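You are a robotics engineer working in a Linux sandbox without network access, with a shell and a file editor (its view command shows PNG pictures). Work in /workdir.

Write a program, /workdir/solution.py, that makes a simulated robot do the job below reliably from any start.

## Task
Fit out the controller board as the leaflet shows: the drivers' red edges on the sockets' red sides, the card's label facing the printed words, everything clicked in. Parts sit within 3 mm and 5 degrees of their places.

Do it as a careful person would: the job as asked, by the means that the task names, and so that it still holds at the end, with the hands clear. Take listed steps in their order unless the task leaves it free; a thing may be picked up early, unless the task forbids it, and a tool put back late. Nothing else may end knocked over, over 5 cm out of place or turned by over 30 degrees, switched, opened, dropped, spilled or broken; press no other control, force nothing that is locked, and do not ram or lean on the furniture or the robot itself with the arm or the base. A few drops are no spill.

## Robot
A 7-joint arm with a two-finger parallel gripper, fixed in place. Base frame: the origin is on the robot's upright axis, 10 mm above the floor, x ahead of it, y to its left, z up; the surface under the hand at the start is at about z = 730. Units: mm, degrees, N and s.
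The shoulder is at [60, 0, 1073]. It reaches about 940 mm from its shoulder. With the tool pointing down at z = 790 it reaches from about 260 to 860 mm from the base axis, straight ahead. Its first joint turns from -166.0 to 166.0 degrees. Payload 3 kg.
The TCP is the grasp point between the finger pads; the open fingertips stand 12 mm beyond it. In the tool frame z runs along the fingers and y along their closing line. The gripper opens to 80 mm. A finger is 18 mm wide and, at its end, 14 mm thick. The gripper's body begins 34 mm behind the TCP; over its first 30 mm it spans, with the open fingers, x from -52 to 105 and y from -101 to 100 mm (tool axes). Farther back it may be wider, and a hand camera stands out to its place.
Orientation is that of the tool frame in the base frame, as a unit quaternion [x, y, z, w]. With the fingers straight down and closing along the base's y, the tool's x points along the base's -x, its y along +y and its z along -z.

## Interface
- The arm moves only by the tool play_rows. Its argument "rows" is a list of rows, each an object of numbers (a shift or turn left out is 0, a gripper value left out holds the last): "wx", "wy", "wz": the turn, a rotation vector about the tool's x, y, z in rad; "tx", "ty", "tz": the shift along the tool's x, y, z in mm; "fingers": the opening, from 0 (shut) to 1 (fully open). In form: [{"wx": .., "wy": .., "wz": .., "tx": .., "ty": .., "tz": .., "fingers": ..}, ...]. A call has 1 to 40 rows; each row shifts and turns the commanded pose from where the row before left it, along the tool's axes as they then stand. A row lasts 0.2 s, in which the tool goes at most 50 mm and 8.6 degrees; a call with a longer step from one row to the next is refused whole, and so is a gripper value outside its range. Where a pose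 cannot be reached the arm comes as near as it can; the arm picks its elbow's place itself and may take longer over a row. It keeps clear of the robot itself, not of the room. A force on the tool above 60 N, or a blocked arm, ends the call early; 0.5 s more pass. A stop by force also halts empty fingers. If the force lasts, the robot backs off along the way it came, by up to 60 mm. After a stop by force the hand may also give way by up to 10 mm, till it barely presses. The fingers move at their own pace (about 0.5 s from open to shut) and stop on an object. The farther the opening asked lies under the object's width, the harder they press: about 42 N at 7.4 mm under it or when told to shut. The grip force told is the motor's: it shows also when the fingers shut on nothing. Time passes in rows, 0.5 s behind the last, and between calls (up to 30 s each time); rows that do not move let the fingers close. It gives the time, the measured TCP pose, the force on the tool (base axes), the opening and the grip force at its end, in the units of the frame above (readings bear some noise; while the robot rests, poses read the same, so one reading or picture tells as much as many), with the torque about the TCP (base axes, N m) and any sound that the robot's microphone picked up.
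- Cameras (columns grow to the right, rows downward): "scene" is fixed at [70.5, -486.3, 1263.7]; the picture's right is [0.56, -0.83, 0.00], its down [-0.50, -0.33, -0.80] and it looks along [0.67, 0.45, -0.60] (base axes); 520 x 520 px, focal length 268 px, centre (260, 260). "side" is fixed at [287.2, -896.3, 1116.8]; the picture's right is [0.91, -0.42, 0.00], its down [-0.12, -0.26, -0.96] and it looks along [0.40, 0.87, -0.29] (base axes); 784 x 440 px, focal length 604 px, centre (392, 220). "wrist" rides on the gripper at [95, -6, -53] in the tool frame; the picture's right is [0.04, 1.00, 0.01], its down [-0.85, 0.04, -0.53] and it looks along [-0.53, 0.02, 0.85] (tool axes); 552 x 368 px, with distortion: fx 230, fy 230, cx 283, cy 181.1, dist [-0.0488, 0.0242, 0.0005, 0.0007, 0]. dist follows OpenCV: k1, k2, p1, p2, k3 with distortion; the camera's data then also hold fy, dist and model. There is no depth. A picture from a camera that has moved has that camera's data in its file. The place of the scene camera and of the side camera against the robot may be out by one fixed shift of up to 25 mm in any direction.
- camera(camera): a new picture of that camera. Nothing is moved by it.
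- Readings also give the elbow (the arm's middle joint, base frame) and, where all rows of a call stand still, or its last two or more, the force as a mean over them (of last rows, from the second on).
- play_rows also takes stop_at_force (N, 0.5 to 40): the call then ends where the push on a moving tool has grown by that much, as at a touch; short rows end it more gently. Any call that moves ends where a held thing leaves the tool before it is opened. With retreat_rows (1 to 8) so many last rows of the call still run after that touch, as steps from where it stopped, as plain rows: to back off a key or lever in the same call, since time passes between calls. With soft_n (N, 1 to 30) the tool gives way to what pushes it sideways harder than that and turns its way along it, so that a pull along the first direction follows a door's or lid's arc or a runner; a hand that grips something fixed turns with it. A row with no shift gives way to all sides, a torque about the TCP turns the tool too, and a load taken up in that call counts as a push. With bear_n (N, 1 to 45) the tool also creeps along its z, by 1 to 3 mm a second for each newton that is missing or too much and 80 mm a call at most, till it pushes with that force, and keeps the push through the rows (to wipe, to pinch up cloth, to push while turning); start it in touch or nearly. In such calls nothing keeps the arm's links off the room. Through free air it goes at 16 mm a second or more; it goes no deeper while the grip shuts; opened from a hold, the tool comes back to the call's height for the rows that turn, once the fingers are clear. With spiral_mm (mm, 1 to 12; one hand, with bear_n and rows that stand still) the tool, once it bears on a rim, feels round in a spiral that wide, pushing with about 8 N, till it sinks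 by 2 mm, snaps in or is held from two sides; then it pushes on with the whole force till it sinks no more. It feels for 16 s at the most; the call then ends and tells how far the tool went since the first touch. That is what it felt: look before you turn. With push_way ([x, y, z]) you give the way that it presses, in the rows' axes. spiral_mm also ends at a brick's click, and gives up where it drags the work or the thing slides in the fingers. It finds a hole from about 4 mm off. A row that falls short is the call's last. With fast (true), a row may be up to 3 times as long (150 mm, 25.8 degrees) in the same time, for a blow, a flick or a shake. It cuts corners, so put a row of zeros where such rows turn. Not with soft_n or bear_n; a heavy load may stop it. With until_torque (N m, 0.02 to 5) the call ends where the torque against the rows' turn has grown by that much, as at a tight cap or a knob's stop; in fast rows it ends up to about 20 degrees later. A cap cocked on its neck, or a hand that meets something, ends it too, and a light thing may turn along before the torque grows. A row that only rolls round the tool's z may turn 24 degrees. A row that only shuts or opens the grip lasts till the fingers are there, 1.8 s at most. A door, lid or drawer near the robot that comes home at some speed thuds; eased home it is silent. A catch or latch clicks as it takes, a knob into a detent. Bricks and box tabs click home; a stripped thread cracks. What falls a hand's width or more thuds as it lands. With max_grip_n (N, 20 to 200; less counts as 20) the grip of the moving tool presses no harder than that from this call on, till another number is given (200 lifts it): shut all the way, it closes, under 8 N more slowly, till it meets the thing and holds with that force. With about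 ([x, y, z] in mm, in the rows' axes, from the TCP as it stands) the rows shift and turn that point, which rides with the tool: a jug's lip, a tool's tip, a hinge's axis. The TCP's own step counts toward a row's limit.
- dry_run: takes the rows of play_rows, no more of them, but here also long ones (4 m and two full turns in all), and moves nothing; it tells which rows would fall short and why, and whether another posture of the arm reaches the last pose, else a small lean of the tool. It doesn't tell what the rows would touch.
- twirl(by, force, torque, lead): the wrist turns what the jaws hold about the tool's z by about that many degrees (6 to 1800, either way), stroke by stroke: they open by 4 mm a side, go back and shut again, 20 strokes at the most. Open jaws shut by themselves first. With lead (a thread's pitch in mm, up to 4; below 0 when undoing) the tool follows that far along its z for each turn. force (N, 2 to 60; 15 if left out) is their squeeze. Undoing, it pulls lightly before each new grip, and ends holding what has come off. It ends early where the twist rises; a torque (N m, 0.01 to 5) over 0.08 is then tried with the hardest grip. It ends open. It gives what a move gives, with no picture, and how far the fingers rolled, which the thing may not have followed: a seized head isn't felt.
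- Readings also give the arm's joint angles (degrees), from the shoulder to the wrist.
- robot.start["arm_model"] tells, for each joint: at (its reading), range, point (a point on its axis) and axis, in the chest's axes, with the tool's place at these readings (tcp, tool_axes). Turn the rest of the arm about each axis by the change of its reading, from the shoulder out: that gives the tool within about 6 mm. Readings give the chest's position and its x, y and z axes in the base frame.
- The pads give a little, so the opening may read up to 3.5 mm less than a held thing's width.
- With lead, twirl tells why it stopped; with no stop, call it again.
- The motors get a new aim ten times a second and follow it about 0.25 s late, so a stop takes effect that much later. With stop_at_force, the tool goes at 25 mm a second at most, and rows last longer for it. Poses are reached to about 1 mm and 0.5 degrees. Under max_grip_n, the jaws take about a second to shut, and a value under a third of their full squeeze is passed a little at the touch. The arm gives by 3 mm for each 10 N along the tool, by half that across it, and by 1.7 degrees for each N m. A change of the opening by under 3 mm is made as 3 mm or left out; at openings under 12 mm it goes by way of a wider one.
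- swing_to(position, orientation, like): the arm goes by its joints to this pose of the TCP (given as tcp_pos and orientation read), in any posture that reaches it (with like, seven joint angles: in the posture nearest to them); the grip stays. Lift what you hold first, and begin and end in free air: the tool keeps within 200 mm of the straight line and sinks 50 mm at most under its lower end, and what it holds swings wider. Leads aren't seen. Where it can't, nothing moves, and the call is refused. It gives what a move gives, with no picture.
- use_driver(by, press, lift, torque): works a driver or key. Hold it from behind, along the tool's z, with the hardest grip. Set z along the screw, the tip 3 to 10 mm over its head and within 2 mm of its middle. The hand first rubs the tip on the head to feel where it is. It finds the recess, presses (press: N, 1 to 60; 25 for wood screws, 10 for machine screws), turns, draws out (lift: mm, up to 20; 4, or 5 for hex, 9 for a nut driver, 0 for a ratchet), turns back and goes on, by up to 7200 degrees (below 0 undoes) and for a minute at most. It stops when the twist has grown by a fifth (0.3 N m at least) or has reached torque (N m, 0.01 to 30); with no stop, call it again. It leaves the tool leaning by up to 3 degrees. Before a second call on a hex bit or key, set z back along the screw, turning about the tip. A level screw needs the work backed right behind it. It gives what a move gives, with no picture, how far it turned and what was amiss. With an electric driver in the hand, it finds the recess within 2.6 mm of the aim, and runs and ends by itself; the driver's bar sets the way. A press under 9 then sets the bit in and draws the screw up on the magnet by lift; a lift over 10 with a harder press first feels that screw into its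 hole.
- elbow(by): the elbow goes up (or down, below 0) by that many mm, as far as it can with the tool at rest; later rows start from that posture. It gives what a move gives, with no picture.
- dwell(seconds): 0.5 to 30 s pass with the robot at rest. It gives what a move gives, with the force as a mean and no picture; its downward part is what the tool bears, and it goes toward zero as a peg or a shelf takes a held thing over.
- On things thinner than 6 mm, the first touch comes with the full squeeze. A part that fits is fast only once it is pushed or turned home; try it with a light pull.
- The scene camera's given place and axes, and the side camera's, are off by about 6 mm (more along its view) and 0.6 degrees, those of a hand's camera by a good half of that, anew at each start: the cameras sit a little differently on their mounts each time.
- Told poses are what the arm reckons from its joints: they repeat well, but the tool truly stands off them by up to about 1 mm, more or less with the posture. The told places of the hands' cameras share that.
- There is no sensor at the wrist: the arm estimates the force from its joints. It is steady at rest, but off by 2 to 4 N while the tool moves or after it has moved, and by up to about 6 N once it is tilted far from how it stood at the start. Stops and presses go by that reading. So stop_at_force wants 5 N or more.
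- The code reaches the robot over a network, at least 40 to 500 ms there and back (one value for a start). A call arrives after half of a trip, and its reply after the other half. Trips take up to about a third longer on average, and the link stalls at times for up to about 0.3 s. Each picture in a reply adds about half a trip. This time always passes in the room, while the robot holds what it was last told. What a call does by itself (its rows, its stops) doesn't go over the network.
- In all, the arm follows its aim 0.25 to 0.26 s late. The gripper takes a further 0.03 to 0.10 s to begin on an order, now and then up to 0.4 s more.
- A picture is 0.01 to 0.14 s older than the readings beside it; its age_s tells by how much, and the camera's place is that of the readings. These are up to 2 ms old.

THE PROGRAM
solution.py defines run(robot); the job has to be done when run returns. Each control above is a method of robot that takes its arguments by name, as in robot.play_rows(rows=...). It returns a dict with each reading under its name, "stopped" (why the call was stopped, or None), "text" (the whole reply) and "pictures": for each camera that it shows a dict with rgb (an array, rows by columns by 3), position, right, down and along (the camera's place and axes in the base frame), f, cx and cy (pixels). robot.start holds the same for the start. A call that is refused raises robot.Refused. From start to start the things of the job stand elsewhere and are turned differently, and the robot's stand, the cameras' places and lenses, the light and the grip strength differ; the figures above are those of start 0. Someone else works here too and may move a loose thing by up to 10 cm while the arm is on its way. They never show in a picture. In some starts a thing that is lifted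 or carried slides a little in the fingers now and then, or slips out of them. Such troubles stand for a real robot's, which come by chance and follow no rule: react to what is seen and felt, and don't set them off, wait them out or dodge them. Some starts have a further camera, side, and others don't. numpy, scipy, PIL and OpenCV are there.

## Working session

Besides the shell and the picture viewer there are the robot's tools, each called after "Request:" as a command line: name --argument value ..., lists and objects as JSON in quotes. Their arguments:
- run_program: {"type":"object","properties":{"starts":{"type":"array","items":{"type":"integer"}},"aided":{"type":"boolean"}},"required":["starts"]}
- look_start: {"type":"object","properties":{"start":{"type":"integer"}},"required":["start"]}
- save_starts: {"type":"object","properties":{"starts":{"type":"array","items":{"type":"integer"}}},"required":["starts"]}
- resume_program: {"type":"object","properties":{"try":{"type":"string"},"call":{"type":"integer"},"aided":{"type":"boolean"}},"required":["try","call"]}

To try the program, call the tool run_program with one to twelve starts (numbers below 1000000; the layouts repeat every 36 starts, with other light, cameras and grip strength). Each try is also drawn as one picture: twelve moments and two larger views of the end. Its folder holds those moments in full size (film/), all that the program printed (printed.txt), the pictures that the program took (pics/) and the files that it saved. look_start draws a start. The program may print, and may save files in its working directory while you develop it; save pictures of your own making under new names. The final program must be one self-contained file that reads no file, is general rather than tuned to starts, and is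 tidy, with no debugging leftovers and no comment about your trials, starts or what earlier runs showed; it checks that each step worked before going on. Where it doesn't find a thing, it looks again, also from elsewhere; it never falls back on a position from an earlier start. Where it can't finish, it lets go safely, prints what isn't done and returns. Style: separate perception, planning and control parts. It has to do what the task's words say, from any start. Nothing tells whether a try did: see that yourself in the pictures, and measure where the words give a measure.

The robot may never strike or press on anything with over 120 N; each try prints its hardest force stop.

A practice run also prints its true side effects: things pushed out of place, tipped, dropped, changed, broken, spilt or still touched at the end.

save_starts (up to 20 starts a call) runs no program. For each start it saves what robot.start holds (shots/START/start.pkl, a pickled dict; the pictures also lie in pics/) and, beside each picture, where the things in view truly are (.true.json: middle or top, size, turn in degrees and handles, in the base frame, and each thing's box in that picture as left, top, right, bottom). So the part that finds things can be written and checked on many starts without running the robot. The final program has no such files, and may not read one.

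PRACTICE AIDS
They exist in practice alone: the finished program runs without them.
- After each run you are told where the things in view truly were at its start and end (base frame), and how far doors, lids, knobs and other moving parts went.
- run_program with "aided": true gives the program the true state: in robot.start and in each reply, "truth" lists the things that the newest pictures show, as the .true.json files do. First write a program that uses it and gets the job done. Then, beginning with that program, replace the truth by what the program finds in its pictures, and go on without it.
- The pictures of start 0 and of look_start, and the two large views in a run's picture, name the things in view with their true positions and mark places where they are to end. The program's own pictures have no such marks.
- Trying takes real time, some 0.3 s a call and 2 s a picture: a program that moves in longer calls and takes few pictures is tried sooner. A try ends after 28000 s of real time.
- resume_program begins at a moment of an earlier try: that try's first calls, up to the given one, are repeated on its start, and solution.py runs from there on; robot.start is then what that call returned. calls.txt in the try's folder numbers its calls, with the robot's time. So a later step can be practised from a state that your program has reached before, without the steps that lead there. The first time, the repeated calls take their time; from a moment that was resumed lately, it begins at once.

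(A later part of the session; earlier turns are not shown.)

```bash
cd /workdir && cat src/60_arm.py; cat dev/hooks.py
```

```text
# ======================================================================================
# Control: the arm
# ======================================================================================

class Trouble(Exception):
    """A step did not go as planned."""


class Arm:
    """Plays rows and keeps track of the pose that the arm is aiming at."""

    def __init__(self, robot):
        self.robot = robot
        self.mount, self.clicked = np.eye(4), False
        self.note(robot.start)
        self.aim = self.tool

    def note(self, reply):
        self.tool = pose(Rotation.from_quat(reply["orientation"]).as_matrix(), reply["tcp_pos"])
        self.force, self.joints = np.array(reply["wrist_force"]), np.array(reply["joint angles"])
        self.width, self.stopped, self.text = reply["width"], reply.get("stopped"), reply.get("text", "")
        for line in self.text.splitlines():
            for sound in re.findall("snap|click|pop", line) if line.startswith("heard") else ():
                self.clicked = sound != "pop"

    def play(self, poses, opening=None, **options):
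        """Go through the poses, a row each. Tells whether the arm got through them unstopped."""
        steps = [inverse(A) @ B for A, B in zip([self.aim, *poses], poses)]
        rows = [dict(zip(("tx", "ty", "tz", "wx", "wy", "wz"), map(float, (*D[:3, 3], *rotvec(D))))) for D in steps]
        if opening is not None:
            rows[0]["fingers"] = float(np.clip(opening / 80, 0, 1))
        for first in range(0, len(rows), 40):
            self.note(self.robot.play_rows(rows=rows[first:first + 40], **options))
            self.aim = poses[first:first + 40][-1]
            if self.stopped or "out of reach" in self.text and np.greater(gap(self.aim, self.tool), 2).any():
                self.aim = self.tool
                return False
        return True

    def through(self, *goals, step=40.0):
        poses = [self.aim]
        for goal in goals:
            poses += between(poses[-1], goal, step)
        return poses[1:]

    def move(self, *goals, step=40.0, opening=None):
        """Move through free air; the measured pose then corrects the belief about the aim."""
        if not self.play(self.through(*goals, step=step), opening):
            raise Trouble(self.stopped or "a pose was out of reach")
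        off = inverse(self.aim) @ self.tool
        distance, degrees = gap(self.aim, self.tool)
        self.aim = self.aim @ twist((0.5 if distance < 2 and degrees < 1 else 1) * np.r_[off[:3, 3], rotvec(off)])

    def take_posture(self, joints):
        """Bring the arm into another posture for the pose that the tool has."""
        with contextlib.suppress(self.robot.Refused):
            self.note(self.robot.swing_to(position=self.aim[:3, 3].tolist(), like=joints.tolist(),
                                          orientation=Rotation.from_matrix(self.aim[:3, :3]).as_quat().tolist()))
            if self.stopped:
                self.aim = self.tool
                raise Trouble(self.stopped)

    def settle(self, goal):
        """Go to a pose close by and work off what is left of the error."""
        for _ in range(3):
            self.move(goal, step=10)
            if gap(self.tool, goal)[0] < 0.3:
                break

    def above(self, goal):
        return self.tool[2, 3] - goal[2, 3]

    def lower(self, goal, step, force):
        """Go to a pose, or till something is touched. Gives how far above the pose the tool then is."""
        self.play(self.through(goal, step=step), stop_at_force=force)
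        return self.above(goal)

    def creep(self, goal):
        """Go the last bit down to a pose, and don't lean on what is met. Gives how far above the pose the tool then is."""
        for T in self.through(goal, step=3.1):
            if not self.play(self.through(T, step=1.1)) or self.above(T) > 1.3:
                self.ease()
                break
        return self.above(goal)

    def press(self, rest, force, lowest):
        """Press down, giving way sideways, till a click is heard or the force or the lowest height is reached."""
        for _ in range(30):
            push = self.force - rest
            if self.clicked or push[2] > force or self.tool[2, 3] < lowest:
                break
            if not self.play(self.through(shift(*np.clip(0.012 * push[2], 0.03, 0.13) * push[:2], -1.8) @ self.aim, step=0.6)):
                break

    def touch(self, goal):
        """Go down toward a pose till the tool bears lightly on something. Gives how far above the pose it then is."""
        rest = self.force
        self.lower(goal, 0.9, 6)
        self.press(rest, 5, goal[2, 3] - 1)
        return self.above(goal)

    def ease(self):
        """Stop pressing."""
        self.play(self.through(self.tool, step=6))

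    def back_off(self):
        self.play(self.through(raised(self.aim, 20), step=10))

    def grip(self, opening, **options):
        self.play([self.aim], opening, **options)

    def look(self):
        return View(self.robot.camera(camera="wrist")["pictures"]["wrist"], self.tool, self.width, self.mount)


# ---------------- development hooks
import pickle,time,traceback
np.set_printoptions(precision=1,suppress=True,linewidth=200)
_LOG=open('log.txt','w'); _D=dict(views=[],events=[]); _J=[None]; _T=[0.0]; _TRUTH={}; _N=[0]; _print=print; _SHORT=[]
def log(*a): _print(f'[{_N[0]} {_T[0]:.0f}s]',*a,file=_LOG,flush=True)
def print(*a): log('PRINT',*a); _SHORT.append(' '.join(map(str,a))[:140])
def _tilt(T): return np.degrees(np.arctan2(-T[2,0],-T[2,2]))
def _loc(p): return apply(inverse(_J[0].world.kit.pose),p)
def _name(p): return p.kind+('' if p.kind in('driver','card','fan') else p.colour[0] if p.kind=='fuse' else '4' if p.shape.radius>17 else '2')
def _true(part,T):
    m=apply(T,part.shape.middle); L=[t for t in _TRUTH.get('now',[]) if {'fan':'bracket'}.get(part.kind,part.kind) in t['name']]
    if not L: return ''
    t=min(L,key=lambda t:np.linalg.norm(m-t['centre'])); return f"TRUE off {m-t['centre']} tilt {t.get('tilt')}"
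def _state():
    w=_J[0].world
    return dict(kit=w.kit.pose,board=w.board.pose,leaflet=w.leaflet.pose,heaps=w.heaps and w.heaps.shape and (w.heaps.shape.boxes,w.heaps.pose),parts=[(p.pose,p.resting,p.seated) for p in w.parts],seats=[s.part and w.parts.index(s.part) for s in w.seats])
def _wrap(cls,name):
    old=getattr(cls,name) if cls else globals()[name]
    def deco(f):
        new=lambda *a,**k:f(old,*a,**k)
        setattr(cls,name,new) if cls else globals().__setitem__(name,new)
    return deco
class _R:
    def __init__(s,r): s.r=r; s.start=r.start; s.Refused=r.Refused
    def __getattr__(s,n):
        def call(**k):
            o=getattr(s.r,n)(**k); _N[0]+=1
            if n=='camera':
                if o.get('truth') is not None: _TRUTH['now']=o['truth']
                _TRUTH['pic']=o['pictures']['wrist']
            else:
                _T[0]=o['t']; ex=[l[:120] for l in o['text'].split('\n') if l.startswith(('heard','stopped')) or 'reach' in l or 'leant' in l or 'slid' in l or 'left' in l]
                if ex or n!='play_rows': log('   ',n,ex,'F',o['wrist_force'],'w',o['width'],'q',np.int32(o['joint angles']))
            if _N[0]>1500 or sum('again' in x for x in _SHORT)>9: raise _Abort()
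            return o
        return call
@_wrap(Arm,'look')
def _(old,s):
    v=old(s); v.i=len(_D['views']); p=dict(_TRUTH['pic']); p['rgb']=cv2.imencode('.png',p['rgb'])[1]
    _D['views'].append(dict(picture=p,tool=s.tool,width=s.width,truth=_TRUTH.get('now'),call=_N[0])); return v
def _sig(f,S,what):
    log(' ',what,_name(f.part),'ev',len(_D['events']),'v',[v.i for v in f.views],'at',_loc(apply(S.pose,f.shape.middle)),'tilt %.0f m %.2f c %.2f p %.2f e %.2f'%(angle(S.pose[:3,2],EZ),S.merit,S.colour,S.pattern,S.edges),'rest' if S.resting else 'free',_true(f.part,S.pose))
    _D['events'].append(dict(what=what,part=f.world.parts.index(f.part),views=[v.i for v in f.views],point=f.point,pose=S.pose,merit=S.merit,state=_state()))
@_wrap(Finder,'search')
def _(old,f): S=old(f); _sig(f,S,'search'); return S
@_wrap(Finder,'refine')
def _(old,f,T,r,area=None,**k):
    S=old(f,T,r,area,**k)
    if area is None: _sig(f,S,'refine'); log('     off',(inverse(T)@S.pose)[:3,3],'%.1f'%gap(T,S.pose)[1])
    return S
def _flip(views,world,part,hold):
    if len(part.ways)>1: return ''
    v=views[-1]; T=v.tool@hold; s=PoseScore([v],world,world.known(part),part.shape,apply(T,part.shape.middle)); a=s.at(T)[1]
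    return 'flip %.2f %.2f'%((s.at(T)[0]-s.at(T@HALF_TURN)[0])/a,s.pattern(T)-s.pattern(T@HALF_TURN))
@_wrap(None,'find_hold')
def _(old,views,world,part,hold):
    S=old(views,world,part,hold)
    log('  hold',_name(part),'ev',len(_D['events']),'v',[v.i for v in views],'SLID' if S is not hold else '',(S-hold)[:3,3],_true(part,views[-1].tool@hold),_flip(views,world,part,S))
    _D['events'].append(dict(what='hold',part=world.parts.index(part),views=[v.i for v in views],hold=hold,pose=S,state=_state())); return S
@_wrap(World,'follow')
def _(old,w,views,point):
    T=w.kit.pose; r=old(w,views,point); D=w.kit.pose@inverse(T); log('  follow',[v.i for v in views],r,(apply(D,point)-point)[:2],'%.2f'%heading(D[:3,0]),'sc %.2f sh %.2f'%w.last); return r
@_wrap(None,'find_slide')
def _(old,views,things,point,leeway,*a):
    r=old(views,things,point,leeway,*a)
    if leeway<4: log('   board score %.3f'%r[1])
    return r
class _Abort(BaseException): pass
@_wrap(Planner,'plan')
def _(old,p,part,seat,*a,**k):
    t=time.time(); g,why=old(p,part,seat,*a,**k)
    log('  plan',_name(part),'ev',len(_D['events']),why,g and 'tilt %.0f yaw %.0f m %.2f bite %.2f w %.1f open %.1f'%(_tilt(g.tool),hand_yaw(g.tool),g.merit,g.bite,g.width,g.opening),'%.1fs'%(time.time()-t))
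    _D['events'].append(dict(what='plan',part=p.world.parts.index(part),seat=seat and p.world.seats.index(seat),state=_state())); return g,why
@_wrap(Arm,'lower')
def _(old,a,goal,step,force):
    r=old(a,goal,step,force)
    if step<2 or a.stopped: log('    lower %.1f'%r,'xy',(a.tool-goal)[:2,3],'tilt %.0f'%_tilt(goal),'F',a.force)
    return r
@_wrap(Arm,'creep')
def _(old,a,goal):
    r=old(a,goal); log('    creep %.1f'%r,'xy',(a.tool-goal)[:2,3],'tilt %.0f'%_tilt(goal),'F',a.force); return r
@_wrap(Arm,'press')
def _(old,a,rest,force,lowest):
    r=old(a,rest,force,lowest); log('    press',force,a.clicked,'h %.1f'%(a.tool[2,3]-lowest-{5:2,48:3}.get(force,2.5)),'F',a.force-rest); return r
@_wrap(Arm,'grip')
def _(old,a,w,**k): old(a,w,**k); w or log('    grip',a.width)
@_wrap(Job,'fit')
def _(old,j,seat): log('FIT',seat.name); return old(j,seat)
@_wrap(Job,'search')
def _(old,j,*a): log('SEARCH',[_name(p) for p in j.world.parts if p.pose is None]); a or _SHORT.append('search'); return old(j,*a)
@_wrap(Job,'__init__')
def _(old,j,r): _J[0]=j; old(j,r)
@_wrap(None,'run')
def _(old,robot):
    t=time.time(); c=time.process_time()
    try: old(_R(robot))
    except _Abort: _SHORT.append('ABORT')
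    except Exception: log(traceback.format_exc()); _SHORT.append(traceback.format_exc()[-400:])
    j=_J[0]; w=j.world
    _D.update(mount=j.arm.mount,start={k:v for k,v in robot.start.items() if k!='pictures'},scale=w and w.scale,table=w and w.table,palette=w and vars(w.palette))
    pickle.dump(_D,open('data.pkl','wb'))
    _print(' | '.join(_SHORT).replace('; trying again.','').replace('; the commanded pose is now the measured one','').replace('the ','')[-400:],f'[sim {_T[0]:.0f}s real {time.time()-t:.0f}s cpu {time.process_time()-c:.0f}s calls {_N[0]} pics {len(_D["views"])} rss {__import__("resource").getrusage(0).ru_maxrss//1024}]')
```

```bash
cd /workdir && ls runs | tail -14; ls runs/030_start1; sed -n 20,32p runs/030_start1/calls.txt | cut -c1-900
```

```text
028_start12
029_start12
030_start1
030_start12
030_start16
030_start17
030_start18
030_start19
030_start20
030_start21
030_start22
030_start23
030_start3
030_start9
calls.txt
data.pkl
film
film.png
log.txt
pics
printed.txt
solution.py
20 39.8 s camera
21 44.0 s play_rows
22 45.6 s play_rows
23 46.6 s play_rows
24 47.6 s play_rows
25 52.0 s play_rows
26 53.5 s play_rows
27 55.1 s play_rows
28 56.1 s play_rows
29 57.0 s play_rows
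```

```bash
cd /workdir && W=190 dev/lg 030_start12 | grep -n -i -E "SEARCH|plug|FIT|PRINT|stopped in" | head -90
```

```text
4:[28 52s] SEARCH ['driver', 'driver', 'driver', 'driver', 'driver', 'fuser', 'fusey', 'card', 'plug2', 'plug4', 'fan']
6:[40 80s] search fan ev 0 v [5, 10, 6, 15] at [-198.6 83.8 16.2] tilt 0 m 1.99 c 0.66 p 0.70 e 0.88 rest T [ 1.9 -0.4 -0.4] tilt 0
7:[40 80s] search driver ev 1 v [9, 5, 7, 10] at [-66.8 95.1 6.9] tilt 104 m 1.68 c 0.48 p 0.63 e 0.79 rest T [ 1.7 -1.2 0.3] tilt 104
8:[40 80s] search driver ev 2 v [15, 10, 7, 9] at [-287.8 -33.7 6.6] tilt 104 m 1.34 c 0.31 p 0.47 e 0.69 rest T [ 1.4 -0.2 -0. ] tilt 104
9:[40 80s] search driver ev 3 v [6, 2, 11, 8] at [85.5 88.5 7.1] tilt 104 m 1.67 c 0.44 p 0.62 e 0.82 rest T [ 1. -1. 0.4] tilt 104
10:[40 80s] search driver ev 4 v [15, 10, 1, 11] at [-233.6 -77.1 6.8] tilt 104 m 1.37 c 0.31 p 0.47 e 0.73 rest T [ 1. -0.2 0.1] tilt 104
11:[40 80s] search driver ev 5 v [2, 9] at [ 43.6 -303.6 26.7] tilt 96 m 0.08 c 0.19 p 0.23 e 0.47 free T [ 31.4 -356.9 20.1] tilt 104
12:[40 80s] search driver ev 6 v [15, 10, 7, 9] at [-209.1 -17.6 6.4] tilt 104 m 1.48 c 0.32 p 0.58 e 0.77 rest T [ 1.8 -0.4 -0.2] tilt 104
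13:[40 80s] search plug4 ev 7 v [13, 12, 4, 0] at [294.8 -18.9 6.2] tilt 90 m 1.57 c 0.71 p 0.00 e 0.86 rest T [ 1.6 -1.1 0.6] tilt 90
14:[40 80s] search plug2 ev 8 v [6, 2, 11, 12] at [106.6 123.1 6.4] tilt 90 m 1.73 c 0.74 p 0.13 e 0.83 rest T [ 1.5 -1.1 0.8] tilt 90
15:[40 80s] search card ev 9 v [2, 9] at [ 27.9 -278. 30. ] tilt 89 m 0.09 c 0.25 p -0.09 e 0.51 free T [-328.2 -13.9 14.4] tilt 0
16:[40 80s] search card ev 10 v [13, 4, 12, 11] at [247.6 -32.2 15.7] tilt 0 m 1.38 c 0.22 p 0.50 e 0.82 rest T [ 1.2 -0.4 0.1] tilt 0
17:[40 80s] search fuser ev 11 v [3, 7, 2, 9] at [-44. -79.7 1.8] tilt 88 m 1.98 c 0.81 p 0.56 e 0.79 rest T [ 1.1 -1.2 0.2] tilt 88
18:[40 80s] search fusey ev 12 v [4, 9, 13, 12] at [131.3 -26.4 2.1] tilt 88 m 1.89 c 0.76 p 0.51 e 0.78 rest T [ 1.4 -0.9 0.5] tilt 88
19:[40 80s] FIT driver 1
21:[44 108s] search driver ev 13 v [16, 17] at [85.3 87.8 6.8] tilt 104 m 1.86 c 0.52 p 0.72 e 0.87 rest T [ 0.8 -1.4 0.2] tilt 104
27:[63 140s] search driver ev 16 v [19, 20] at [ 36. -199.9 -2.2] tilt 104 m 1.78 c 0.52 p 0.65 e 0.84 rest T [ 1.7 -0.9 0.2] tilt 104
33:[80 168s] search driver ev 19 v [22, 23] at [ 42.7 -198.2 2.3] tilt 0 m 1.86 c 0.60 p 0.69 e 0.82 rest T [ 1.6 -0.6 0.7] tilt 0
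48:[110 211s] FIT driver 2
50:[114 217s] search driver ev 23 v [28, 29] at [-233. -76.8 6.8] tilt 104 m 1.78 c 0.54 p 0.62 e 0.82 rest T [1.4 0.2 0.1] tilt 104
56:[133 247s] search driver ev 26 v [31, 32] at [ 35.5 -200. -2.2] tilt 104 m 1.93 c 0.62 p 0.68 e 0.87 rest T [ 1. -0.4 0.2] tilt 104
62:[150 278s] search driver ev 29 v [34, 35] at [ 41.8 -201.3 2.4] tilt 0 m 1.84 c 0.61 p 0.66 e 0.79 rest T [ 1.5 -0.8 0.7] tilt 0
77:[178 321s] FIT driver 3
79:[182 327s] search driver ev 33 v [40, 41] at [-209.1 -17.9 6.4] tilt 104 m 1.86 c 0.58 p 0.66 e 0.86 rest T [ 1.7 -0.1 -0.2] tilt 104
85:[201 356s] search driver ev 36 v [43, 44] at [ 35.9 -200.1 -2.3] tilt 104 m 1.86 c 0.52 p 0.66 e 0.91 rest T [ 1.6 -0.7 0.1] tilt 104
91:[220 385s] search driver ev 39 v [46, 47] at [ 41.5 -200.4 2.3] tilt 0 m 1.84 c 0.62 p 0.69 e 0.77 rest T [ 1.4 -0. 0.7] tilt 0
105:[248 426s] FIT driver 4
107:[252 432s] search driver ev 43 v [52, 53] at [-67.6 94.9 6.8] tilt 104 m 1.99 c 0.57 p 0.74 e 0.95 rest T [ 1.8 -0.8 0.2] tilt 104
113:[269 459s] search driver ev 46 v [55, 56] at [ 34.9 -199.9 -2.3] tilt 104 m 1.85 c 0.52 p 0.66 e 0.90 rest T [ 0.9 -0.2 0.1] tilt 104
119:[288 489s] search driver ev 49 v [58, 59] at [ 41.1 -200.2 2.4] tilt 0 m 1.78 c 0.57 p 0.68 e 0.77 rest T [ 0.9 -0.9 0.8] tilt 0
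134:[317 531s] FIT driver 5
136:[321 538s] search driver ev 53 v [64, 65] at [-287.2 -34.4 6.9] tilt 104 m 1.77 c 0.52 p 0.63 e 0.83 rest T [ 1.7 -0.1 0.3] tilt 104
144:[344 578s] search driver ev 56 v [67, 68] at [ 38.5 -202.1 2.2] tilt 0 m 1.75 c 0.58 p 0.63 e 0.75 rest T [ 1.2 -0.6 0.6] tilt 0
158:[371 622s] FIT the red fuse
160:[375 628s] search fuser ev 60 v [73, 74] at [-44.8 -79.4 1.8] tilt 88 m 2.21 c 0.89 p 0.69 e 0.89 rest T [ 1.2 -0.7 0.2] tilt 88
166:[396 661s] search fuser ev 63 v [76, 77] at [ 38.5 -198.9 -7.1] tilt 88 m 2.15 c 0.79 p 0.69 e 0.91 rest T [ 0.7 -0.7 0.3] tilt 88
184:[454 738s] search fuser ev 66 v [80, 81] at [148.1 -40.2 10.7] tilt 0 m 1.93 c 0.87 p 0.00 e 0.75 rest T [ 0.4 -1.4 0.1] tilt 0
199:[492 796s] FIT the yellow fuse
201:[496 802s] search fusey ev 70 v [86, 87] at [131.1 -26.6 2.9] tilt 88 m 2.26 c 0.86 p 0.74 e 0.93 rest T [ 1.1 -1.8 1.3] tilt 88
207:[517 836s] search fusey ev 73 v [89, 90] at [ 39.3 -201.2 -7.1] tilt 88 m 2.08 c 0.79 p 0.55 e 0.91 rest T [ 0.9 -0.4 0.3] tilt 88
219:[553 890s] search fusey ev 76 v [93, 94] at [148.4 -40.4 10.7] tilt 0 m 1.96 c 0.85 p 0.00 e 0.80 rest T [ 1.3 -1.6 0.1] tilt 0
229:[583 938s] play_rows ['heard: snap', 'stopped in row 4: the force on the tool passed its limit at 73 N (the readings are from after the stop); the commanded p'] F [-1.6, -2.3, 4.9] w 3.9 q [
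234:[590 947s] FIT the card
236:[594 956s] search card ev 80 v [99, 100] at [247. -32.5 15.9] tilt 0 m 1.80 c 0.38 p 0.74 e 0.95 rest T [ 1.1 -1.6 0.3] tilt 0
246:[624 1005s] play_rows ['heard: snap', 'stopped in row 4: the force on the tool passed its limit at 64 N (the readings are from after the stop); the commanded p'] F [-1.6, 0.4, 4.9] w 0.9 q [
251:[631 1014s] FIT the two-way plug
253:[635 1024s] search plug2 ev 84 v [105, 106] at [106.6 122. 6.3] tilt 90 m 1.75 c 0.84 p 0.22 e 0.88 rest T [ 1.5 -1.6 0.7] tilt 90
254:[635 1024s] plan plug2 ev 85 None None 0.2s
255:[635 1024s] plan plug2 ev 86 None None 0.1s
257:[639 1030s] search plug2 ev 87 v [107, 108] at [106.4 121.9 6.1] tilt 90 m 1.82 c 0.85 p 0.23 e 0.89 rest T [ 1.5 -1.6 0.5] tilt 90
258:[639 1030s] plan plug2 ev 88 None None 0.3s
259:[639 1030s] plan plug2 ev 89 None None 0.3s
261:[643 1036s] search plug2 ev 90 v [109, 110] at [106.4 122. 6. ] tilt 90 m 1.81 c 0.84 p 0.22 e 0.90 rest T [ 1.5 -1.6 0.4] tilt 90
262:[643 1036s] plan plug2 ev 91 None None 0.1s
263:[643 1036s] plan plug2 ev 92 None None 0.1s
265:[647 1043s] search plug2 ev 93 v [111, 112] at [106.4 122. 6.3] tilt 90 m 1.77 c 0.83 p 0.21 e 0.89 rest T [ 1.4 -1.6 0.7] tilt 90
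266:[647 1043s] plan plug2 ev 94 None None 0.2s
267:[647 1043s] plan plug2 ev 95 None None 0.1s
269:[651 1049s] search plug2 ev 96 v [113, 114] at [106.4 122.1 6.4] tilt 90 m 1.79 c 0.84 p 0.22 e 0.90 rest T [ 1.4 -1.6 0.8] tilt 90
270:[651 1049s] plan plug2 ev 97 None None 0.1s
271:[651 1049s] plan plug2 ev 98 None None 0.1s
273:[655 1055s] search plug2 ev 99 v [115, 116] at [106.4 121.8 6.1] tilt 90 m 1.76 c 0.84 p 0.22 e 0.88 rest T [ 1.5 -1.5 0.5] tilt 90
274:[655 1055s] plan plug2 ev 100 None None 0.1s
275:[655 1055s] plan plug2 ev 101 None None 0.1s
277:[659 1061s] search plug2 ev 102 v [117, 118] at [106.5 122. 6.4] tilt 90 m 1.80 c 0.85 p 0.21 e 0.90 rest T [ 1.6 -1.6 0.8] tilt 90
278:[659 1061s] plan plug2 ev 103 None None 0.2s
279:[659 1061s] plan plug2 ev 104 None None 0.2s
281:[663 1067s] search plug2 ev 105 v [119, 120] at [106.6 122. 6.2] tilt 90 m 1.83 c 0.84 p 0.22 e 0.94 rest T [ 1.7 -1.6 0.6] tilt 90
282:[663 1067s] plan plug2 ev 106 None None 0.2s
283:[663 1067s] plan plug2 ev 107 None None 0.1s
285:[667 1073s] search plug2 ev 108 v [121, 122] at [106.5 121.8 6.1] tilt 90 m 1.74 c 0.84 p 0.23 e 0.85 rest T [ 1.5 -1.8 0.4] tilt 90
286:[667 1073s] plan plug2 ev 109 None None 0.1s
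287:[667 1073s] plan plug2 ev 110 None None 0.1s
289:[671 1079s] search plug2 ev 111 v [123, 124] at [106.9 121.3 6.2] tilt 90 m 1.79 c 0.85 p 0.22 e 0.89 rest T [ 1.6 -1.8 0.5] tilt 90
290:[671 1079s] plan plug2 ev 112 None None 0.1s
291:[671 1079s] plan plug2 ev 113 None None 0.1s
293:[675 1085s] search plug2 ev 114 v [125, 126] at [106.5 122. 6.4] tilt 90 m 1.78 c 0.84 p 0.22 e 0.87 rest T [ 1.6 -1.6 0.8] tilt 90
294:[675 1085s] plan plug2 ev 115 None None 0.1s
295:[675 1085s] plan plug2 ev 116 None None 0.1s
297:[679 1091s] search plug2 ev 117 v [127, 128] at [106.7 121.2 5.9] tilt 90 m 1.77 c 0.85 p 0.21 e 0.87 rest T [ 1.5 -1.6 0.3] tilt 90
298:[679 1091s] plan plug2 ev 118 None None 0.2s
299:[679 1091s] plan plug2 ev 119 None None 0.1s
301:[683 1098s] search plug2 ev 120 v [129, 130] at [106.4 122.1 6.3] tilt 90 m 1.83 c 0.85 p 0.22 e 0.92 rest T [ 1.6 -1.8 0.7] tilt 90
302:[683 1098s] plan plug2 ev 121 None None 0.1s
303:[683 1098s] plan plug2 ev 122 None None 0.1s
305:[687 1104s] search plug2 ev 123 v [131, 132] at [106.3 122. 6.2] tilt 90 m 1.79 c 0.85 p 0.22 e 0.89 rest T [ 1.6 -1.7 0.5] tilt 90
306:[687 1104s] plan plug2 ev 124 None None 0.1s
307:[687 1104s] plan plug2 ev 125 None None 0.1s
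309:[691 1109s] search plug2 ev 126 v [133, 134] at [106.6 122. 6.3] tilt 90 m 1.78 c 0.84 p 0.22 e 0.90 rest T [ 1.5 -1.6 0.7] tilt 90
310:[691 1109s] plan plug2 ev 127 None None 0.1s
```

```bash
cd /workdir && cat src/40_arm_model.py src/50_plan.py
```

```text
# ======================================================================================
# Planning: the arm's reach and the hand's ways
# ======================================================================================

DOWN = pose(np.diag([-1.0, 1.0, -1.0]))


def hand(at, yaw, tilt=0.0):
    """The tool pointing down, turned by yaw; a tilt above 0 lowers its camera side."""
    return shift(at) @ turn(EZ, yaw) @ DOWN @ turn(EY, -tilt)


def eye_at(eye, yaw, tilt, bracket):
    """The tool pose that has the camera, which sits at bracket in the tool frame, at a point."""
    return hand(eye, yaw, tilt) @ shift(-bracket)


def raised(T, by):
    return shift(0, 0, by) @ T


def hand_yaw(T):
    """The tool's yaw, counted the way round that the last joint allows."""
    middle = heading(T[:3, 3]) + 45
    return middle + wrap(heading(T[:3, 1]) - 90 - middle)


def between(A, B, step=40.0, degrees=8.0):
    """Poses on the straight way from A to B, without A."""
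    yaw_a, yaw_b = hand_yaw(A), hand_yaw(B)
    lean_a, lean_b = (turn(EZ, -yaw_a) @ A)[:3, :3], (turn(EZ, -yaw_b) @ B)[:3, :3]
    lean, way = rotvec(lean_a.T @ lean_b), B[:3, 3] - A[:3, 3]
    swing = np.linalg.norm(np.degrees(lean_a @ lean) + EZ * (yaw_b - yaw_a))
    count = max(1, int(np.ceil(max(np.linalg.norm(way) / step, swing / degrees))))
    return [pose(turn(EZ, yaw_a + f * (yaw_b - yaw_a))[:3, :3] @ lean_a @ cv2.Rodrigues(f * lean)[0], A[:3, 3] + f * way)
            for f in np.arange(1, count + 1) / count]


class Kinematics:
    def __init__(self, start):
        model = start["arm_model"]
        chest = pose(np.transpose(start["chest axes"]), start["chest position"])
        self.rest, self.limits = np.array(model["at"], float), np.array(model["range"], float)
        self.points, self.axes = apply(chest, model["point"]), unit(model["axis"]) @ chest[:3, :3].T
        self.tool = chest @ pose(Rotation.from_matrix(np.transpose(model["tool_axes"])).as_matrix(), model["tcp"])

    def forward(self, joints):
        """The tool's pose, and a point on each joint's axis with that axis."""
        rot, at = np.eye(3), np.zeros(3)
        points, axes = [], []
        for point, axis, change in zip(self.points, self.axes, np.radians(joints - self.rest)):
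            points.append(rot @ point + at)
            axes.append(rot @ axis)
            rot = rot @ cv2.Rodrigues(axis * change)[0]
            at = points[-1] - rot @ point
        return pose(rot, at) @ self.tool, np.array(points), np.array(axes)

    def stretch(self, T):
        """The least distance of the wrist from the shoulder for a tool pose, as a share of the arm's length."""
        way = T[..., :3, 3] - 207 * T[..., :3, 2] - self.points[1]
        along = (way * T[..., :3, 2]).sum(-1)
        return np.hypot(along, np.sqrt(np.maximum((way ** 2).sum(-1) - along ** 2, 0)) - 88) / 719

    def shortfall(self, joints, T):
        """What is missing to a tool pose, and how each joint moves the tool; 300 mm count as one radian."""
        now, points, axes = self.forward(joints)
        error = np.r_[(T[:3, 3] - now[:3, 3]) / 300, cv2.Rodrigues(T[:3, :3] @ now[:3, :3].T)[0][:, 0]]
        return error, np.c_[np.cross(axes, now[:3, 3] - points) / 300, axes].T

    def checked(self, joints, T, room):
        inside = (joints > self.limits[:, 0] + room).all() and (joints < self.limits[:, 1] - room).all()
        return joints if inside and np.less(gap(self.forward(joints)[0], T), (1.5, 0.5)).all() else None

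    def posture(self, T):
        """Joint angles for a tool pose with the elbow up and room to the joints' limits, or None."""
        if self.stretch(T) > 0.985:
            return None
        way = heading(T[:3, 3] - 207 * T[:3, 2] - self.points[0])
        joints = np.array([way, 25, 0, 105, 0, 50, way - hand_yaw(T)])
        pull = np.array([0, 0, 3e-3, 0, 2e-4, 0, 0])
        for ease in (1,) * 9 + (0.1, 0.01, 0.0, 0.0):
            error, slopes = self.shortfall(joints, T)
            step = np.linalg.solve(slopes.T @ slopes + np.diag(ease * (pull + 0.005) + 1e-5),
                                   slopes.T @ error - ease * pull * np.radians(joints))
            joints = joints + np.degrees(step) * min(1, 0.6 / (np.abs(step).max() + 1e-9))
        return self.checked(joints, T, 8)

    def follow(self, joints, T):
        """The joint angles that a row to a pose close by leads to, or None if it would fall short."""
        free = np.ones(len(joints), bool)
        for _ in range(5):
            error, slopes = self.shortfall(joints, T)
            slopes = slopes * free
            wanted = joints + np.degrees(slopes.T @ np.linalg.solve(slopes @ slopes.T + 5e-4 * np.eye(6), error))
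            joints = np.clip(wanted, *(self.limits + [3, -3]).T)
            free &= joints == wanted
        return self.checked(joints, T, 0)


BODY = box_points([box((40, 200), (-45, -34)), box((62, 204), (-100, -45)), box((24, 60), (-75, -47), -40),
                   box((56, 30), (-80, -58), 48), box((20, 36), (-80, -50), 86), box((7, 36), (-85, -58), 99.5),
                   box((7, 36), (-90, -66), 106.5)], 7)
WRIST = np.array([(58 * np.cos(a), 58 * np.sin(a), z) for a in np.arange(0, 6.2, 0.35) for z in range(-260, -100, 25)])
HAND_OUTLINE = np.vstack([BODY[::3], WRIST, box_points([box((18, 110), (-34, 12))], 18)])


class Terrain:
    """The height of everything known, on a 1 mm grid in the kit's frame."""
    HALF = np.array([720, 540])

    def __init__(self, world, *but):
        self.frame = inverse(world.kit.pose)
        self.heights = np.full(2 * self.HALF[::-1] + 1, world.table - world.kit.pose[2, 3], np.float32)
        blocks = np.vstack([apply(self.frame @ thing.pose, corners(thing.shape.boxes)) for thing in world.known(*but)])
        for block in sorted(blocks, key=lambda points: points[:, 2].max()):
            outline = cv2.convexHull(np.int32(np.rint(4 * (block[:, :2] + self.HALF))))
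            cv2.fillConvexPoly(self.heights, outline, float(block[:, 2].max()), shift=2)
        self.widened = {0: self.heights}

    def sink(self, poses, points, margin):
        """For each pose, how far it must rise to get the points above everything within the margin."""
        if margin not in self.widened:
            brush = cv2.getStructuringElement(cv2.MORPH_ELLIPSE, (2 * margin + 1,) * 2)
            self.widened[margin] = cv2.dilate(self.heights, brush)
        T = np.float32(self.frame @ poses)
        q = T[..., :3, :3] @ np.float32(points).T + T[..., :3, 3:]
        x, y = (np.clip(q[..., k, :] + (half + 0.5), 0, 2 * half).astype(np.int32) for k, half in enumerate(self.HALF.tolist()))
        return (self.widened[margin][y, x] - q[..., 2, :]).max(-1)

    def flight(self, poses, load):
        """For each pose, how far it must rise to pass well over everything, also over parts not yet seen."""
        points = np.vstack([HAND_OUTLINE, load])
        T = self.frame @ poses
        lowest = (T[..., 2, :3] @ points.T).min(-1) + T[..., 2, 3]
        return np.maximum(self.sink(poses, points, 22) + 10, 42 - lowest)


@functools.lru_cache(maxsize=64)
def pad_points(width, opening, margin):
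    """The room that the fingers sweep between two openings."""
    shut, wide = finger_boxes(min(width + 2 * margin + 1.5, opening)), finger_boxes(opening)
    swept = np.stack([np.minimum(shut[:, 0], wide[:, 0]), np.maximum(shut[:, 1], wide[:, 1])], 1)
    points = box_points(swept, 2.5 + margin / 2)
    return points[box_distance(points + 0.5 * EZ, swept) > -0.1]


def grip_choices(part, scale):
    """Where the pads may close on a part: the axis, the block and a penalty."""
    boxes, whole = part.shape.boxes, np.array([part.shape.corners.min(0), part.shape.corners.max(0)])
    if part.kind == "driver":
        board, sink = scale * box((15.2, 20.3), (-2.5, 1.6)), scale * box((9, 14), (3, 14.5))
        return [(1, board, 0), (0, board, 0), (1, sink, 0.2), (0, sink, 0.2), (2, scale * box((9, 14), (-8.5, 14.5)), 0.55)]
    if part.kind == "fuse":
        body = scale * box((19, 4.6), (3, 12.3))
        return [(0, body, 0), (1, body, 0), (2, whole, 0.4)]
    if part.kind == "card":
        top = scale * box((24, 2.1), (16, 32))
        return [(0, top, 0.05), (1, top, 0), (2, whole, 0.1)]
    return [(0, boxes[0], 0), (1, boxes[0], 0)] + ([(2, whole, 0.3)] if part.kind == "plug" else [])


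def seating_hold(part, scale):
    """The part's pose in the tool frame while it is pushed home, and its width between the pads."""
    height, width = {"driver": (1.6 * scale + 13.6, 14), "fuse": (14, 5), "card": (20.5 * scale + 12, 2.1),
                     "plug": (15, 12.6), "fan": (13.8, 40)}[part.kind]
    return inverse(hand((0, 0, height), 180)), width * scale


def tilt_for(hold, face):
    """The hand's tilt that brings a face of the held part down, and by how much that face then still leans."""
    x, y, z = hold[:3, :3] @ face
    return np.degrees(np.arctan2(x, z)), np.degrees(np.arcsin(min(abs(y), 1)))


NO_LOAD = np.zeros((0, 3))
Grasp = collections.namedtuple("Grasp", "merit tool opening width hold bite")
Place = collections.namedtuple("Place", "tool entry")
Leg = collections.namedtuple("Leg", "poses posture")


class Planner:
    """Chooses views, grasps, places and routes that keep the hand clear and in reach."""
    SETTLES = {"driver": 15, "plug": 3, "fuse": 3, "card": 3, "fan": 12}

    def __init__(self, kinematics, world):
        self.kinematics, self.world = kinematics, world
        self.bench, self.failed = self.list_bench(), []

    def failures(self, tools):
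        """For each tool pose, how many grasps like it have failed since the last one that worked."""
        count = np.zeros(tools.shape[:-2])
        for T in self.failed:
            alike = np.abs((tools * T)[..., :3, :3].sum(-2)).min(-1) > np.cos(np.radians(12))
            count += alike & (np.linalg.norm((tools - T)[..., :3, 3], axis=-1) < 20)
        return count

    def reaches(self, T, terrain=None):
        joints = self.kinematics.posture(T)
        if joints is None:
            return False
        _, points, _ = self.kinematics.forward(joints)
        forearm = points[5] + np.array([[0], [120], [240]]) * unit(points[3] - points[5])
        return forearm[0, 2] > self.world.table + 95 and (
            terrain is None or terrain.sink(np.eye(4), (forearm[:, None] + 80 * sphere_points(40)).reshape(-1, 3), 5) < 0)

    def list_bench(self):
        """Spots on the table before the kit, each with a yaw at which the hand can tip both ways; the easiest first."""
        kit, places = self.world.kit.pose, []
        for x, y, side in itertools.product(range(-280, 281, 40), (-160, -200), (90, -90, 60, -60, 120, -120)):
            spot = apply(kit, (x, y, self.world.table - kit[2, 3]))
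            yaw = heading(kit[:3, 1]) + side
            if all(self.reaches(hand(spot + 15 * EZ, yaw, tilt)) for tilt in (-55, 38)):
                strain = (max(520 - np.hypot(*spot[:2]), 0) / 35 + abs(abs(wrap(yaw - heading(spot))) - 90) / 30
                          + abs(x) / 300 + (side < 0) + (y > -200) / 2 + (abs(side) != 90))
                places.append((strain, spot, yaw))
        return [place[1:] for place in sorted(places, key=lambda place: place[0])]

    def route(self, joints, A, B, load=NO_LOAD):
        """The legs of a way from A up, over everything and down to B, or None."""
        terrain, routes = Terrain(self.world), []
        hub = apply(self.world.kit.pose, (0, -90, 70))
        drawn_in = [pose((turn(EZ, heading(hub) - heading(T[:3, 3])) @ T)[:3, :3], hub) for T in (A, B)]
        for vias in ([], drawn_in, [hand(hub, hand_yaw(T)) for T in drawn_in]):
            stops = [A, *vias, B]
            poses = np.array([A] + [T for pair in zip(stops, stops[1:]) for T in between(*pair, 35)])
            heights = poses[:, 2, 3] + np.maximum(terrain.flight(poses, load), 0)
            poses[:, 2, 3] = np.minimum(np.maximum.accumulate(heights), np.maximum.accumulate(heights[::-1])[::-1])
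            if self.kinematics.stretch(poses).max() < 0.995:
                routes.append((heights.max() + 60 * len(vias), [A, poses[0], *poses, poses[-1], B]))
        ways = (self.legs(joints, stops, terrain, load) for _, stops in sorted(routes, key=lambda route: route[0]))
        return next(filter(None, ways), None)

    def legs(self, joints, stops, terrain, load):
        """Cuts a way where the arm's posture has drifted and has room to be set right. None if the arm can't follow."""
        kinematics, legs, poses = self.kinematics, [], []
        for T in (T for pair in zip(stops, stops[1:]) for T in between(*pair)):
            joints = kinematics.follow(joints, T)
            if joints is None:
                return None
            poses.append(T)
            for lift in (0, 30, 80) if abs(joints[2]) > 38 or joints[5] < 10 or abs(joints[6] + 45) > 150 else ():
                drifted, fresh = kinematics.follow(joints, raised(T, lift)), kinematics.posture(raised(T, lift))
                if drifted is None or fresh is None or np.abs(fresh - drifted).max() < 18 or terrain.flight(T, load) > 1:
                    break
                swung = np.array([kinematics.forward(q)[0] for q in np.linspace(drifted, fresh, 12)])
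                if terrain.flight(swung, load).max() < 4:
                    legs.append(Leg([*poses, raised(T, lift)], fresh))
                    joints, poses = fresh, [T]
                    break
        return [*legs, Leg(poses, None)]

    def viewpoints(self, point, yaw, size=0.0, load=NO_LOAD):
        """Pairs of tool poses that show a point from aslant and outside the hand's shadow, those near a yaw first."""
        terrain, options = Terrain(self.world), []
        for change in range(-165, 181, 15):
            middle = hand(point + (55 + size) * EZ, yaw + change)
            poses = np.array([middle @ shift(size - 62, side, 0) for side in (-48, 48)])
            poses = raised(poses, max(terrain.flight(poses, load).max(), 0))
            stretch = self.kinematics.stretch(poses)
            strain = 1500 * max(stretch.max() - 0.96, 0) + 500 * max(0.47 - stretch.min(), 0)
            options.append((poses[0, 2, 3] + 0.35 * abs(change) + strain, poses))
        for _, poses in sorted(options, key=lambda option: option[0]):
            if all(self.reaches(T, terrain) and self.reaches(raised(T, 25)) for T in poses):
                yield list(poses)

    def overlook(self, eye, bracket, yaw):
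        """A tool pose with the camera at or near a point, looking down, or None."""
        terrain, front = Terrain(self.world), heading(self.world.kit.pose[:3, 1])
        yaws = sorted((front, front + 180), key=lambda option: abs(hand_yaw(hand(eye, option)) - yaw)) + [heading(eye) + 175]
        for nearer, option in itertools.product((0, 40, 80, 120), yaws):
            T = eye_at(eye - nearer * unit(eye * [1, 1, 0]), option, -20, bracket)
            if terrain.flight(T, NO_LOAD) < 0 and self.reaches(raised(T, 15), terrain):
                return T
        return None

    def grasps(self, part, terrain):
        """All ways to take a part as it lies, the best first."""
        found, cloud = [], box_points(part.shape.boxes, max(2, part.shape.radius / 12))
        for axis, block, penalty in grip_choices(part, self.world.scale):
            way, centre, width = part.pose[:3, axis], apply(part.pose, block.mean(0)), block[1, axis] - block[0, axis]
            lean = 90 - angle(way, EZ)
            if abs(lean) > 42:
                continue
            roll, across = np.clip(lean, -14, 14) * (abs(lean) > 6), unit(np.cross(way, EZ))
            gripped = shift(centre) @ turn(across, roll - lean) @ shift(-centre) @ part.pose
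            tools = np.array([shift(centre + slide * across) @ turn(across, roll) @ hand((0, 0, 0), heading(way) + side, tilt) @ shift(0, 0, -5)
                              for side in (90, -90) for tilt in (-56, -52, -48, -42, -33, -24, -16, -8, 0, 8, 16, 26, 33, 37) for slide in range(-10, 11, 2)])
            faces, _, cell = list(face_grid(block, 0.9, False))[2 * axis]
            wider = cloud[np.abs(cloud[:, axis] - block[:, axis].mean()) > width / 2 + 0.8]
            span = 2 * np.abs((apply(part.pose, cloud) - centre) @ gripped[:3, axis]).max() if part.kind != "fan" else width
            body = np.maximum(terrain.sink(tools, np.vstack([BODY, WRIST]), 5) + 1.5, 0)
            for margin, play, cramped in ((4, 13, 0), (2, 9, 0.1), (0, 5, 0.3)):
                lifted = tools.copy()
                lifted[:, 2, 3] += np.maximum(body, terrain.sink(tools, pad_points(width, span + play, margin), margin) + 0.6)
                into = np.linalg.inv(lifted) @ gripped
                bite = np.clip(pad_depth(into, faces) / 2.5, 0, 1).sum(1) / min(len(faces), 45 / cell)
                bite *= (pad_depth(into, wider) < -0.7).all(1)
                off = np.linalg.norm((into @ np.r_[block.mean(0), 1])[:, :3] - 5 * EZ, axis=1)
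                merit = (np.sqrt(np.minimum(bite, 1)) - 0.02 * off - 0.25 * (1 + lifted[:, 2, 2])
                         - 0.012 * abs(lean - roll) - 0.008 * abs(roll) - penalty - cramped - 0.25 * self.failures(lifted))
                found += [Grasp(merit[i], lifted[i], span + play, width, into[i], bite[i]) for i in np.flatnonzero(bite > 0.005)]
        return sorted(found, key=lambda grasp: -grasp.merit)

    def seating_grasp(self, part, at, seat, terrain):
        """The grasp from which an upright part goes straight into its seat, or None."""
        hold, width = seating_hold(part, self.world.scale)
        if angle(at[:3, 2], EZ) > 14:
            return None
        for (margin, play), hand_way, part_way in itertools.product(((2, 11), (0, 6)), (np.eye(4), HALF_TURN), part.ways):
            tool = at @ part_way @ inverse(hold @ hand_way)
            if (self.fits(tool, width, width + play, margin, terrain) < 0 and self.failures(tool) < 3 and self.reaches(tool, terrain)
                    and self.reaches(raised(tool, 70)) and self.reaches(self.world.home(seat) @ inverse(hold @ hand_way))):
                return Grasp(1, tool, width + play, width, hold @ hand_way, 1)
        return None

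    def may_seat(self, part, grasp):
        """Whether a part still sits in the fingers well enough to be pushed home."""
        now, planned = inverse(grasp.hold), inverse(seating_hold(part, self.world.scale)[0])
        return gap(now, planned)[0] < 4.5 and angle(now[:3, 2], planned[:3, 2]) < 7

    @staticmethod
    def fits(tool, width, opening, margin, terrain):
        """How far the hand must rise from a pose to have room to open; below 0 it has."""
        return max(terrain.sink(tool, pad_points(width, opening, margin), margin) + 0.3,
                   terrain.sink(tool, np.vstack([BODY, WRIST]), 5) + 1.2)

    def on_bench(self, part, grasp, tilt, aligned, drop, terrain, places):
        """The places on the bench at which the hand can let a part go with a tilt, dropping it by drop at most."""
        for spot, yaw in places:
            tool = hand((0, 0, 0), 0, tilt)
            tool = turn(EZ, yaw - aligned * heading((tool @ grasp.hold)[:3, 2])) @ tool
            held = apply(tool @ grasp.hold, part.shape.corners)
            tool = shift(*(spot - held.mean(0))[:2], spot[2] - held[:, 2].min() + 0.3) @ tool
            lift = max(self.fits(tool, grasp.width, grasp.width + 14, 2, terrain), 0)
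            room = part.kind == "fan" or max(terrain.sink(hand(spot + 18 * EZ, yaw, lean), BODY, 5) for lean in (-52, 34)) < 0
            if (lift <= drop and room and terrain.sink(tool @ grasp.hold, part.shape.skin.points, 22) < 0
                    and self.reaches(tool, terrain)):
                yield Place(raised(tool, lift), 0)

    def stand_place(self, part, grasp, seat, terrain):
        """Where the held part can be left upright, ready for its seating grasp, or None."""
        upright, lean = tilt_for(grasp.hold, -EZ)
        settles = self.SETTLES[part.kind]
        if lean > settles or not -62 - settles < upright < 46 + settles:
            return None
        if part.kind in ("fuse", "card"):
            free = [stand for stand in self.world.stands(part.kind) if terrain.sink(raised(stand, 11), part.shape.skin.points, 0) < 0]
            tools = [stand @ way @ inverse(grasp.hold) for stand in free for way in (np.eye(4), HALF_TURN)]
            lifts = [max(self.fits(tool, grasp.width, grasp.width + 10, 2, terrain), 0.5) for tool in tools]
            entry = self.world.scale * (6.4 if part.kind == "fuse" else 9.8)
            places = (Place(raised(tool, lift), entry - lift) for tool, lift in zip(tools, lifts)
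                      if lift < 2 and self.reaches(tool, terrain) and self.reaches(raised(tool, 60)))
        else:
            tilts = [upright - np.sign(upright) * min(left, abs(upright)) for left in np.linspace(0, settles, 4)]
            tilts = [tilt for tilt in tilts if floor_gap(part, grasp, tilt) < 0.5][:1]
            places = (place for tilt in tilts for place in self.on_bench(part, grasp, tilt, False, 0.6, terrain, self.bench))
        return next((place for place in places if self.seating_grasp(part, stood(place, grasp), seat, terrain)), None)

    def lay_place(self, part, grasp, terrain, sideways, places):
        """Where the held part can be laid on the bench; sideways, it lies ready to be stood up. Or None."""
        faces = [face for face in part.shape.rests if abs(face[2]) < 0.35 or not sideways]
        tilt, lean = min((tilt_for(grasp.hold, face) for face in faces), key=lambda found: abs(found[0]) + 3 * found[1])
        left = abs(tilt - np.clip(tilt, -50, 33))
        if sideways and max(left, lean) > 20:
            return None
        aligned = abs((hand((0, 0, 0), 0, tilt) @ grasp.hold)[2, 2]) < 0.6
        return next(self.on_bench(part, grasp, np.clip(tilt, -50, 33), aligned, 3 if sideways else 12, terrain, places), None)

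    def plan(self, part, seat, *ignored):
        """The next grasp that brings a part nearer to its seat, and what it is for: seat, stand, lay or shift."""
        terrain = Terrain(self.world, part, *ignored)
        grasp = self.seating_grasp(part, part.pose, seat, terrain) if seat else None
        if grasp:
            return grasp, "seat"
        grasps = self.grasps(part, terrain)
        for purpose in ("stand", "lay", "shift") if seat else ("clear",):
            fit = [grasp for grasp in grasps if purpose != "stand" or self.may_stand(part, grasp)]
            if purpose == "lay":
                fit = [grasp for grasp in fit if grasp.merit > grasps[0].merit - 0.3 and part.kind != "fan"]
            for grasp in fit[:150]:
                if (self.reaches(grasp.tool, terrain) and self.reaches(raised(grasp.tool, 60))
                        and self.place(part, grasp, seat, purpose, terrain)):
                    return grasp, purpose
        return None, None

    def may_stand(self, part, grasp):
        """Whether a grasp is sure enough to stand the part up, and the hand can tip that far."""
        upright, lean = tilt_for(grasp.hold, -EZ)
        settles = self.SETTLES[part.kind]
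        if lean > settles or not (abs(upright) < 30 or part.resting and grasp.opening > grasp.width + 8):
            return False
        if part.kind in ("fuse", "card"):
            return -56 < upright < 44 and (part.kind == "card" or grasp.bite > 0.05)
        return floor_gap(part, grasp, upright - np.sign(upright) * min(settles, abs(upright))) < 0.5 and grasp.bite > 0.3

    def place(self, part, grasp, seat, purpose, terrain):
        if purpose == "stand":
            return self.stand_place(part, grasp, seat, terrain)
        places = sorted(self.bench, key=lambda place: -np.linalg.norm(place[0] - self.bench[0][0])) if purpose == "clear" else self.bench
        return self.lay_place(part, grasp, terrain, purpose == "lay", places)

    def hindrance(self, part, seat, *purposes):
        """A loose part that has to go before a grasp for one of the purposes can be had, or None."""
        def works(ignored):
            return self.plan(part, seat, *ignored)[1] in purposes

        in_the_way = sorted(self.world.loose(part), key=lambda other: (other.kind != "card", -np.linalg.norm(other.middle - part.middle)))
        if not works(in_the_way):
            return None
        for other in list(in_the_way):
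            if works(set(in_the_way) - {other}):
                in_the_way.remove(other)
        return next((other for other in reversed(in_the_way) if self.plan(other, None)[0]), None)

    def shun(self, point):
        """Put the bench's places near a point last."""
        self.bench.sort(key=lambda place: np.linalg.norm(place[0] - point) < 70)

    def bare_spot(self):
        """A tool pose with the fingertips on a free part of the bench, or None."""
        terrain = Terrain(self.world)
        tools = (hand(spot + 12 * EZ, yaw) for spot, yaw in self.bench)
        return next((tool for tool in tools if terrain.sink(tool, HAND_OUTLINE, 22) < 1), None)


def pad_depth(into, points):
    """How far inside the pads' outline points lie, for many poses in the tool frame."""
    q = into[:, :3, :3] @ points.T + into[:, :3, 3:]
    return np.minimum(9 - np.abs(q[:, 0]), 8 - np.abs(q[:, 2] - 4))


def floor_gap(part, grasp, tilt):
    """How far above a level floor a held part still is when the tilted hand is as low as it may go."""
    up = np.array([-np.sin(np.radians(tilt)), 0, -np.cos(np.radians(tilt))])
    lowest = min((BODY @ up).min() - 1.2, (corners(box((18, 0), (-4, 12))) @ up).min() - 0.3)
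    return (apply(grasp.hold, part.shape.corners) @ up).min() - lowest


def from_floor(part, grasp):
    """Whether a part is so flat that the fingertips had better touch the floor beside it."""
    heights = apply(part.pose, part.shape.corners)[:, 2]
    tips, body = (apply(grasp.tool, points)[..., 2].min() for points in (corners(finger_boxes(grasp.opening)), BODY))
    return np.ptp(heights) < 7 and tips < heights.min() + 1.2 and body > tips + 3


def stood(place, grasp):
    """The pose of a part once it has settled upright."""
    T = place.tool @ grasp.hold
    return shift(T[:3, 3]) @ lay(-EZ, T)
```

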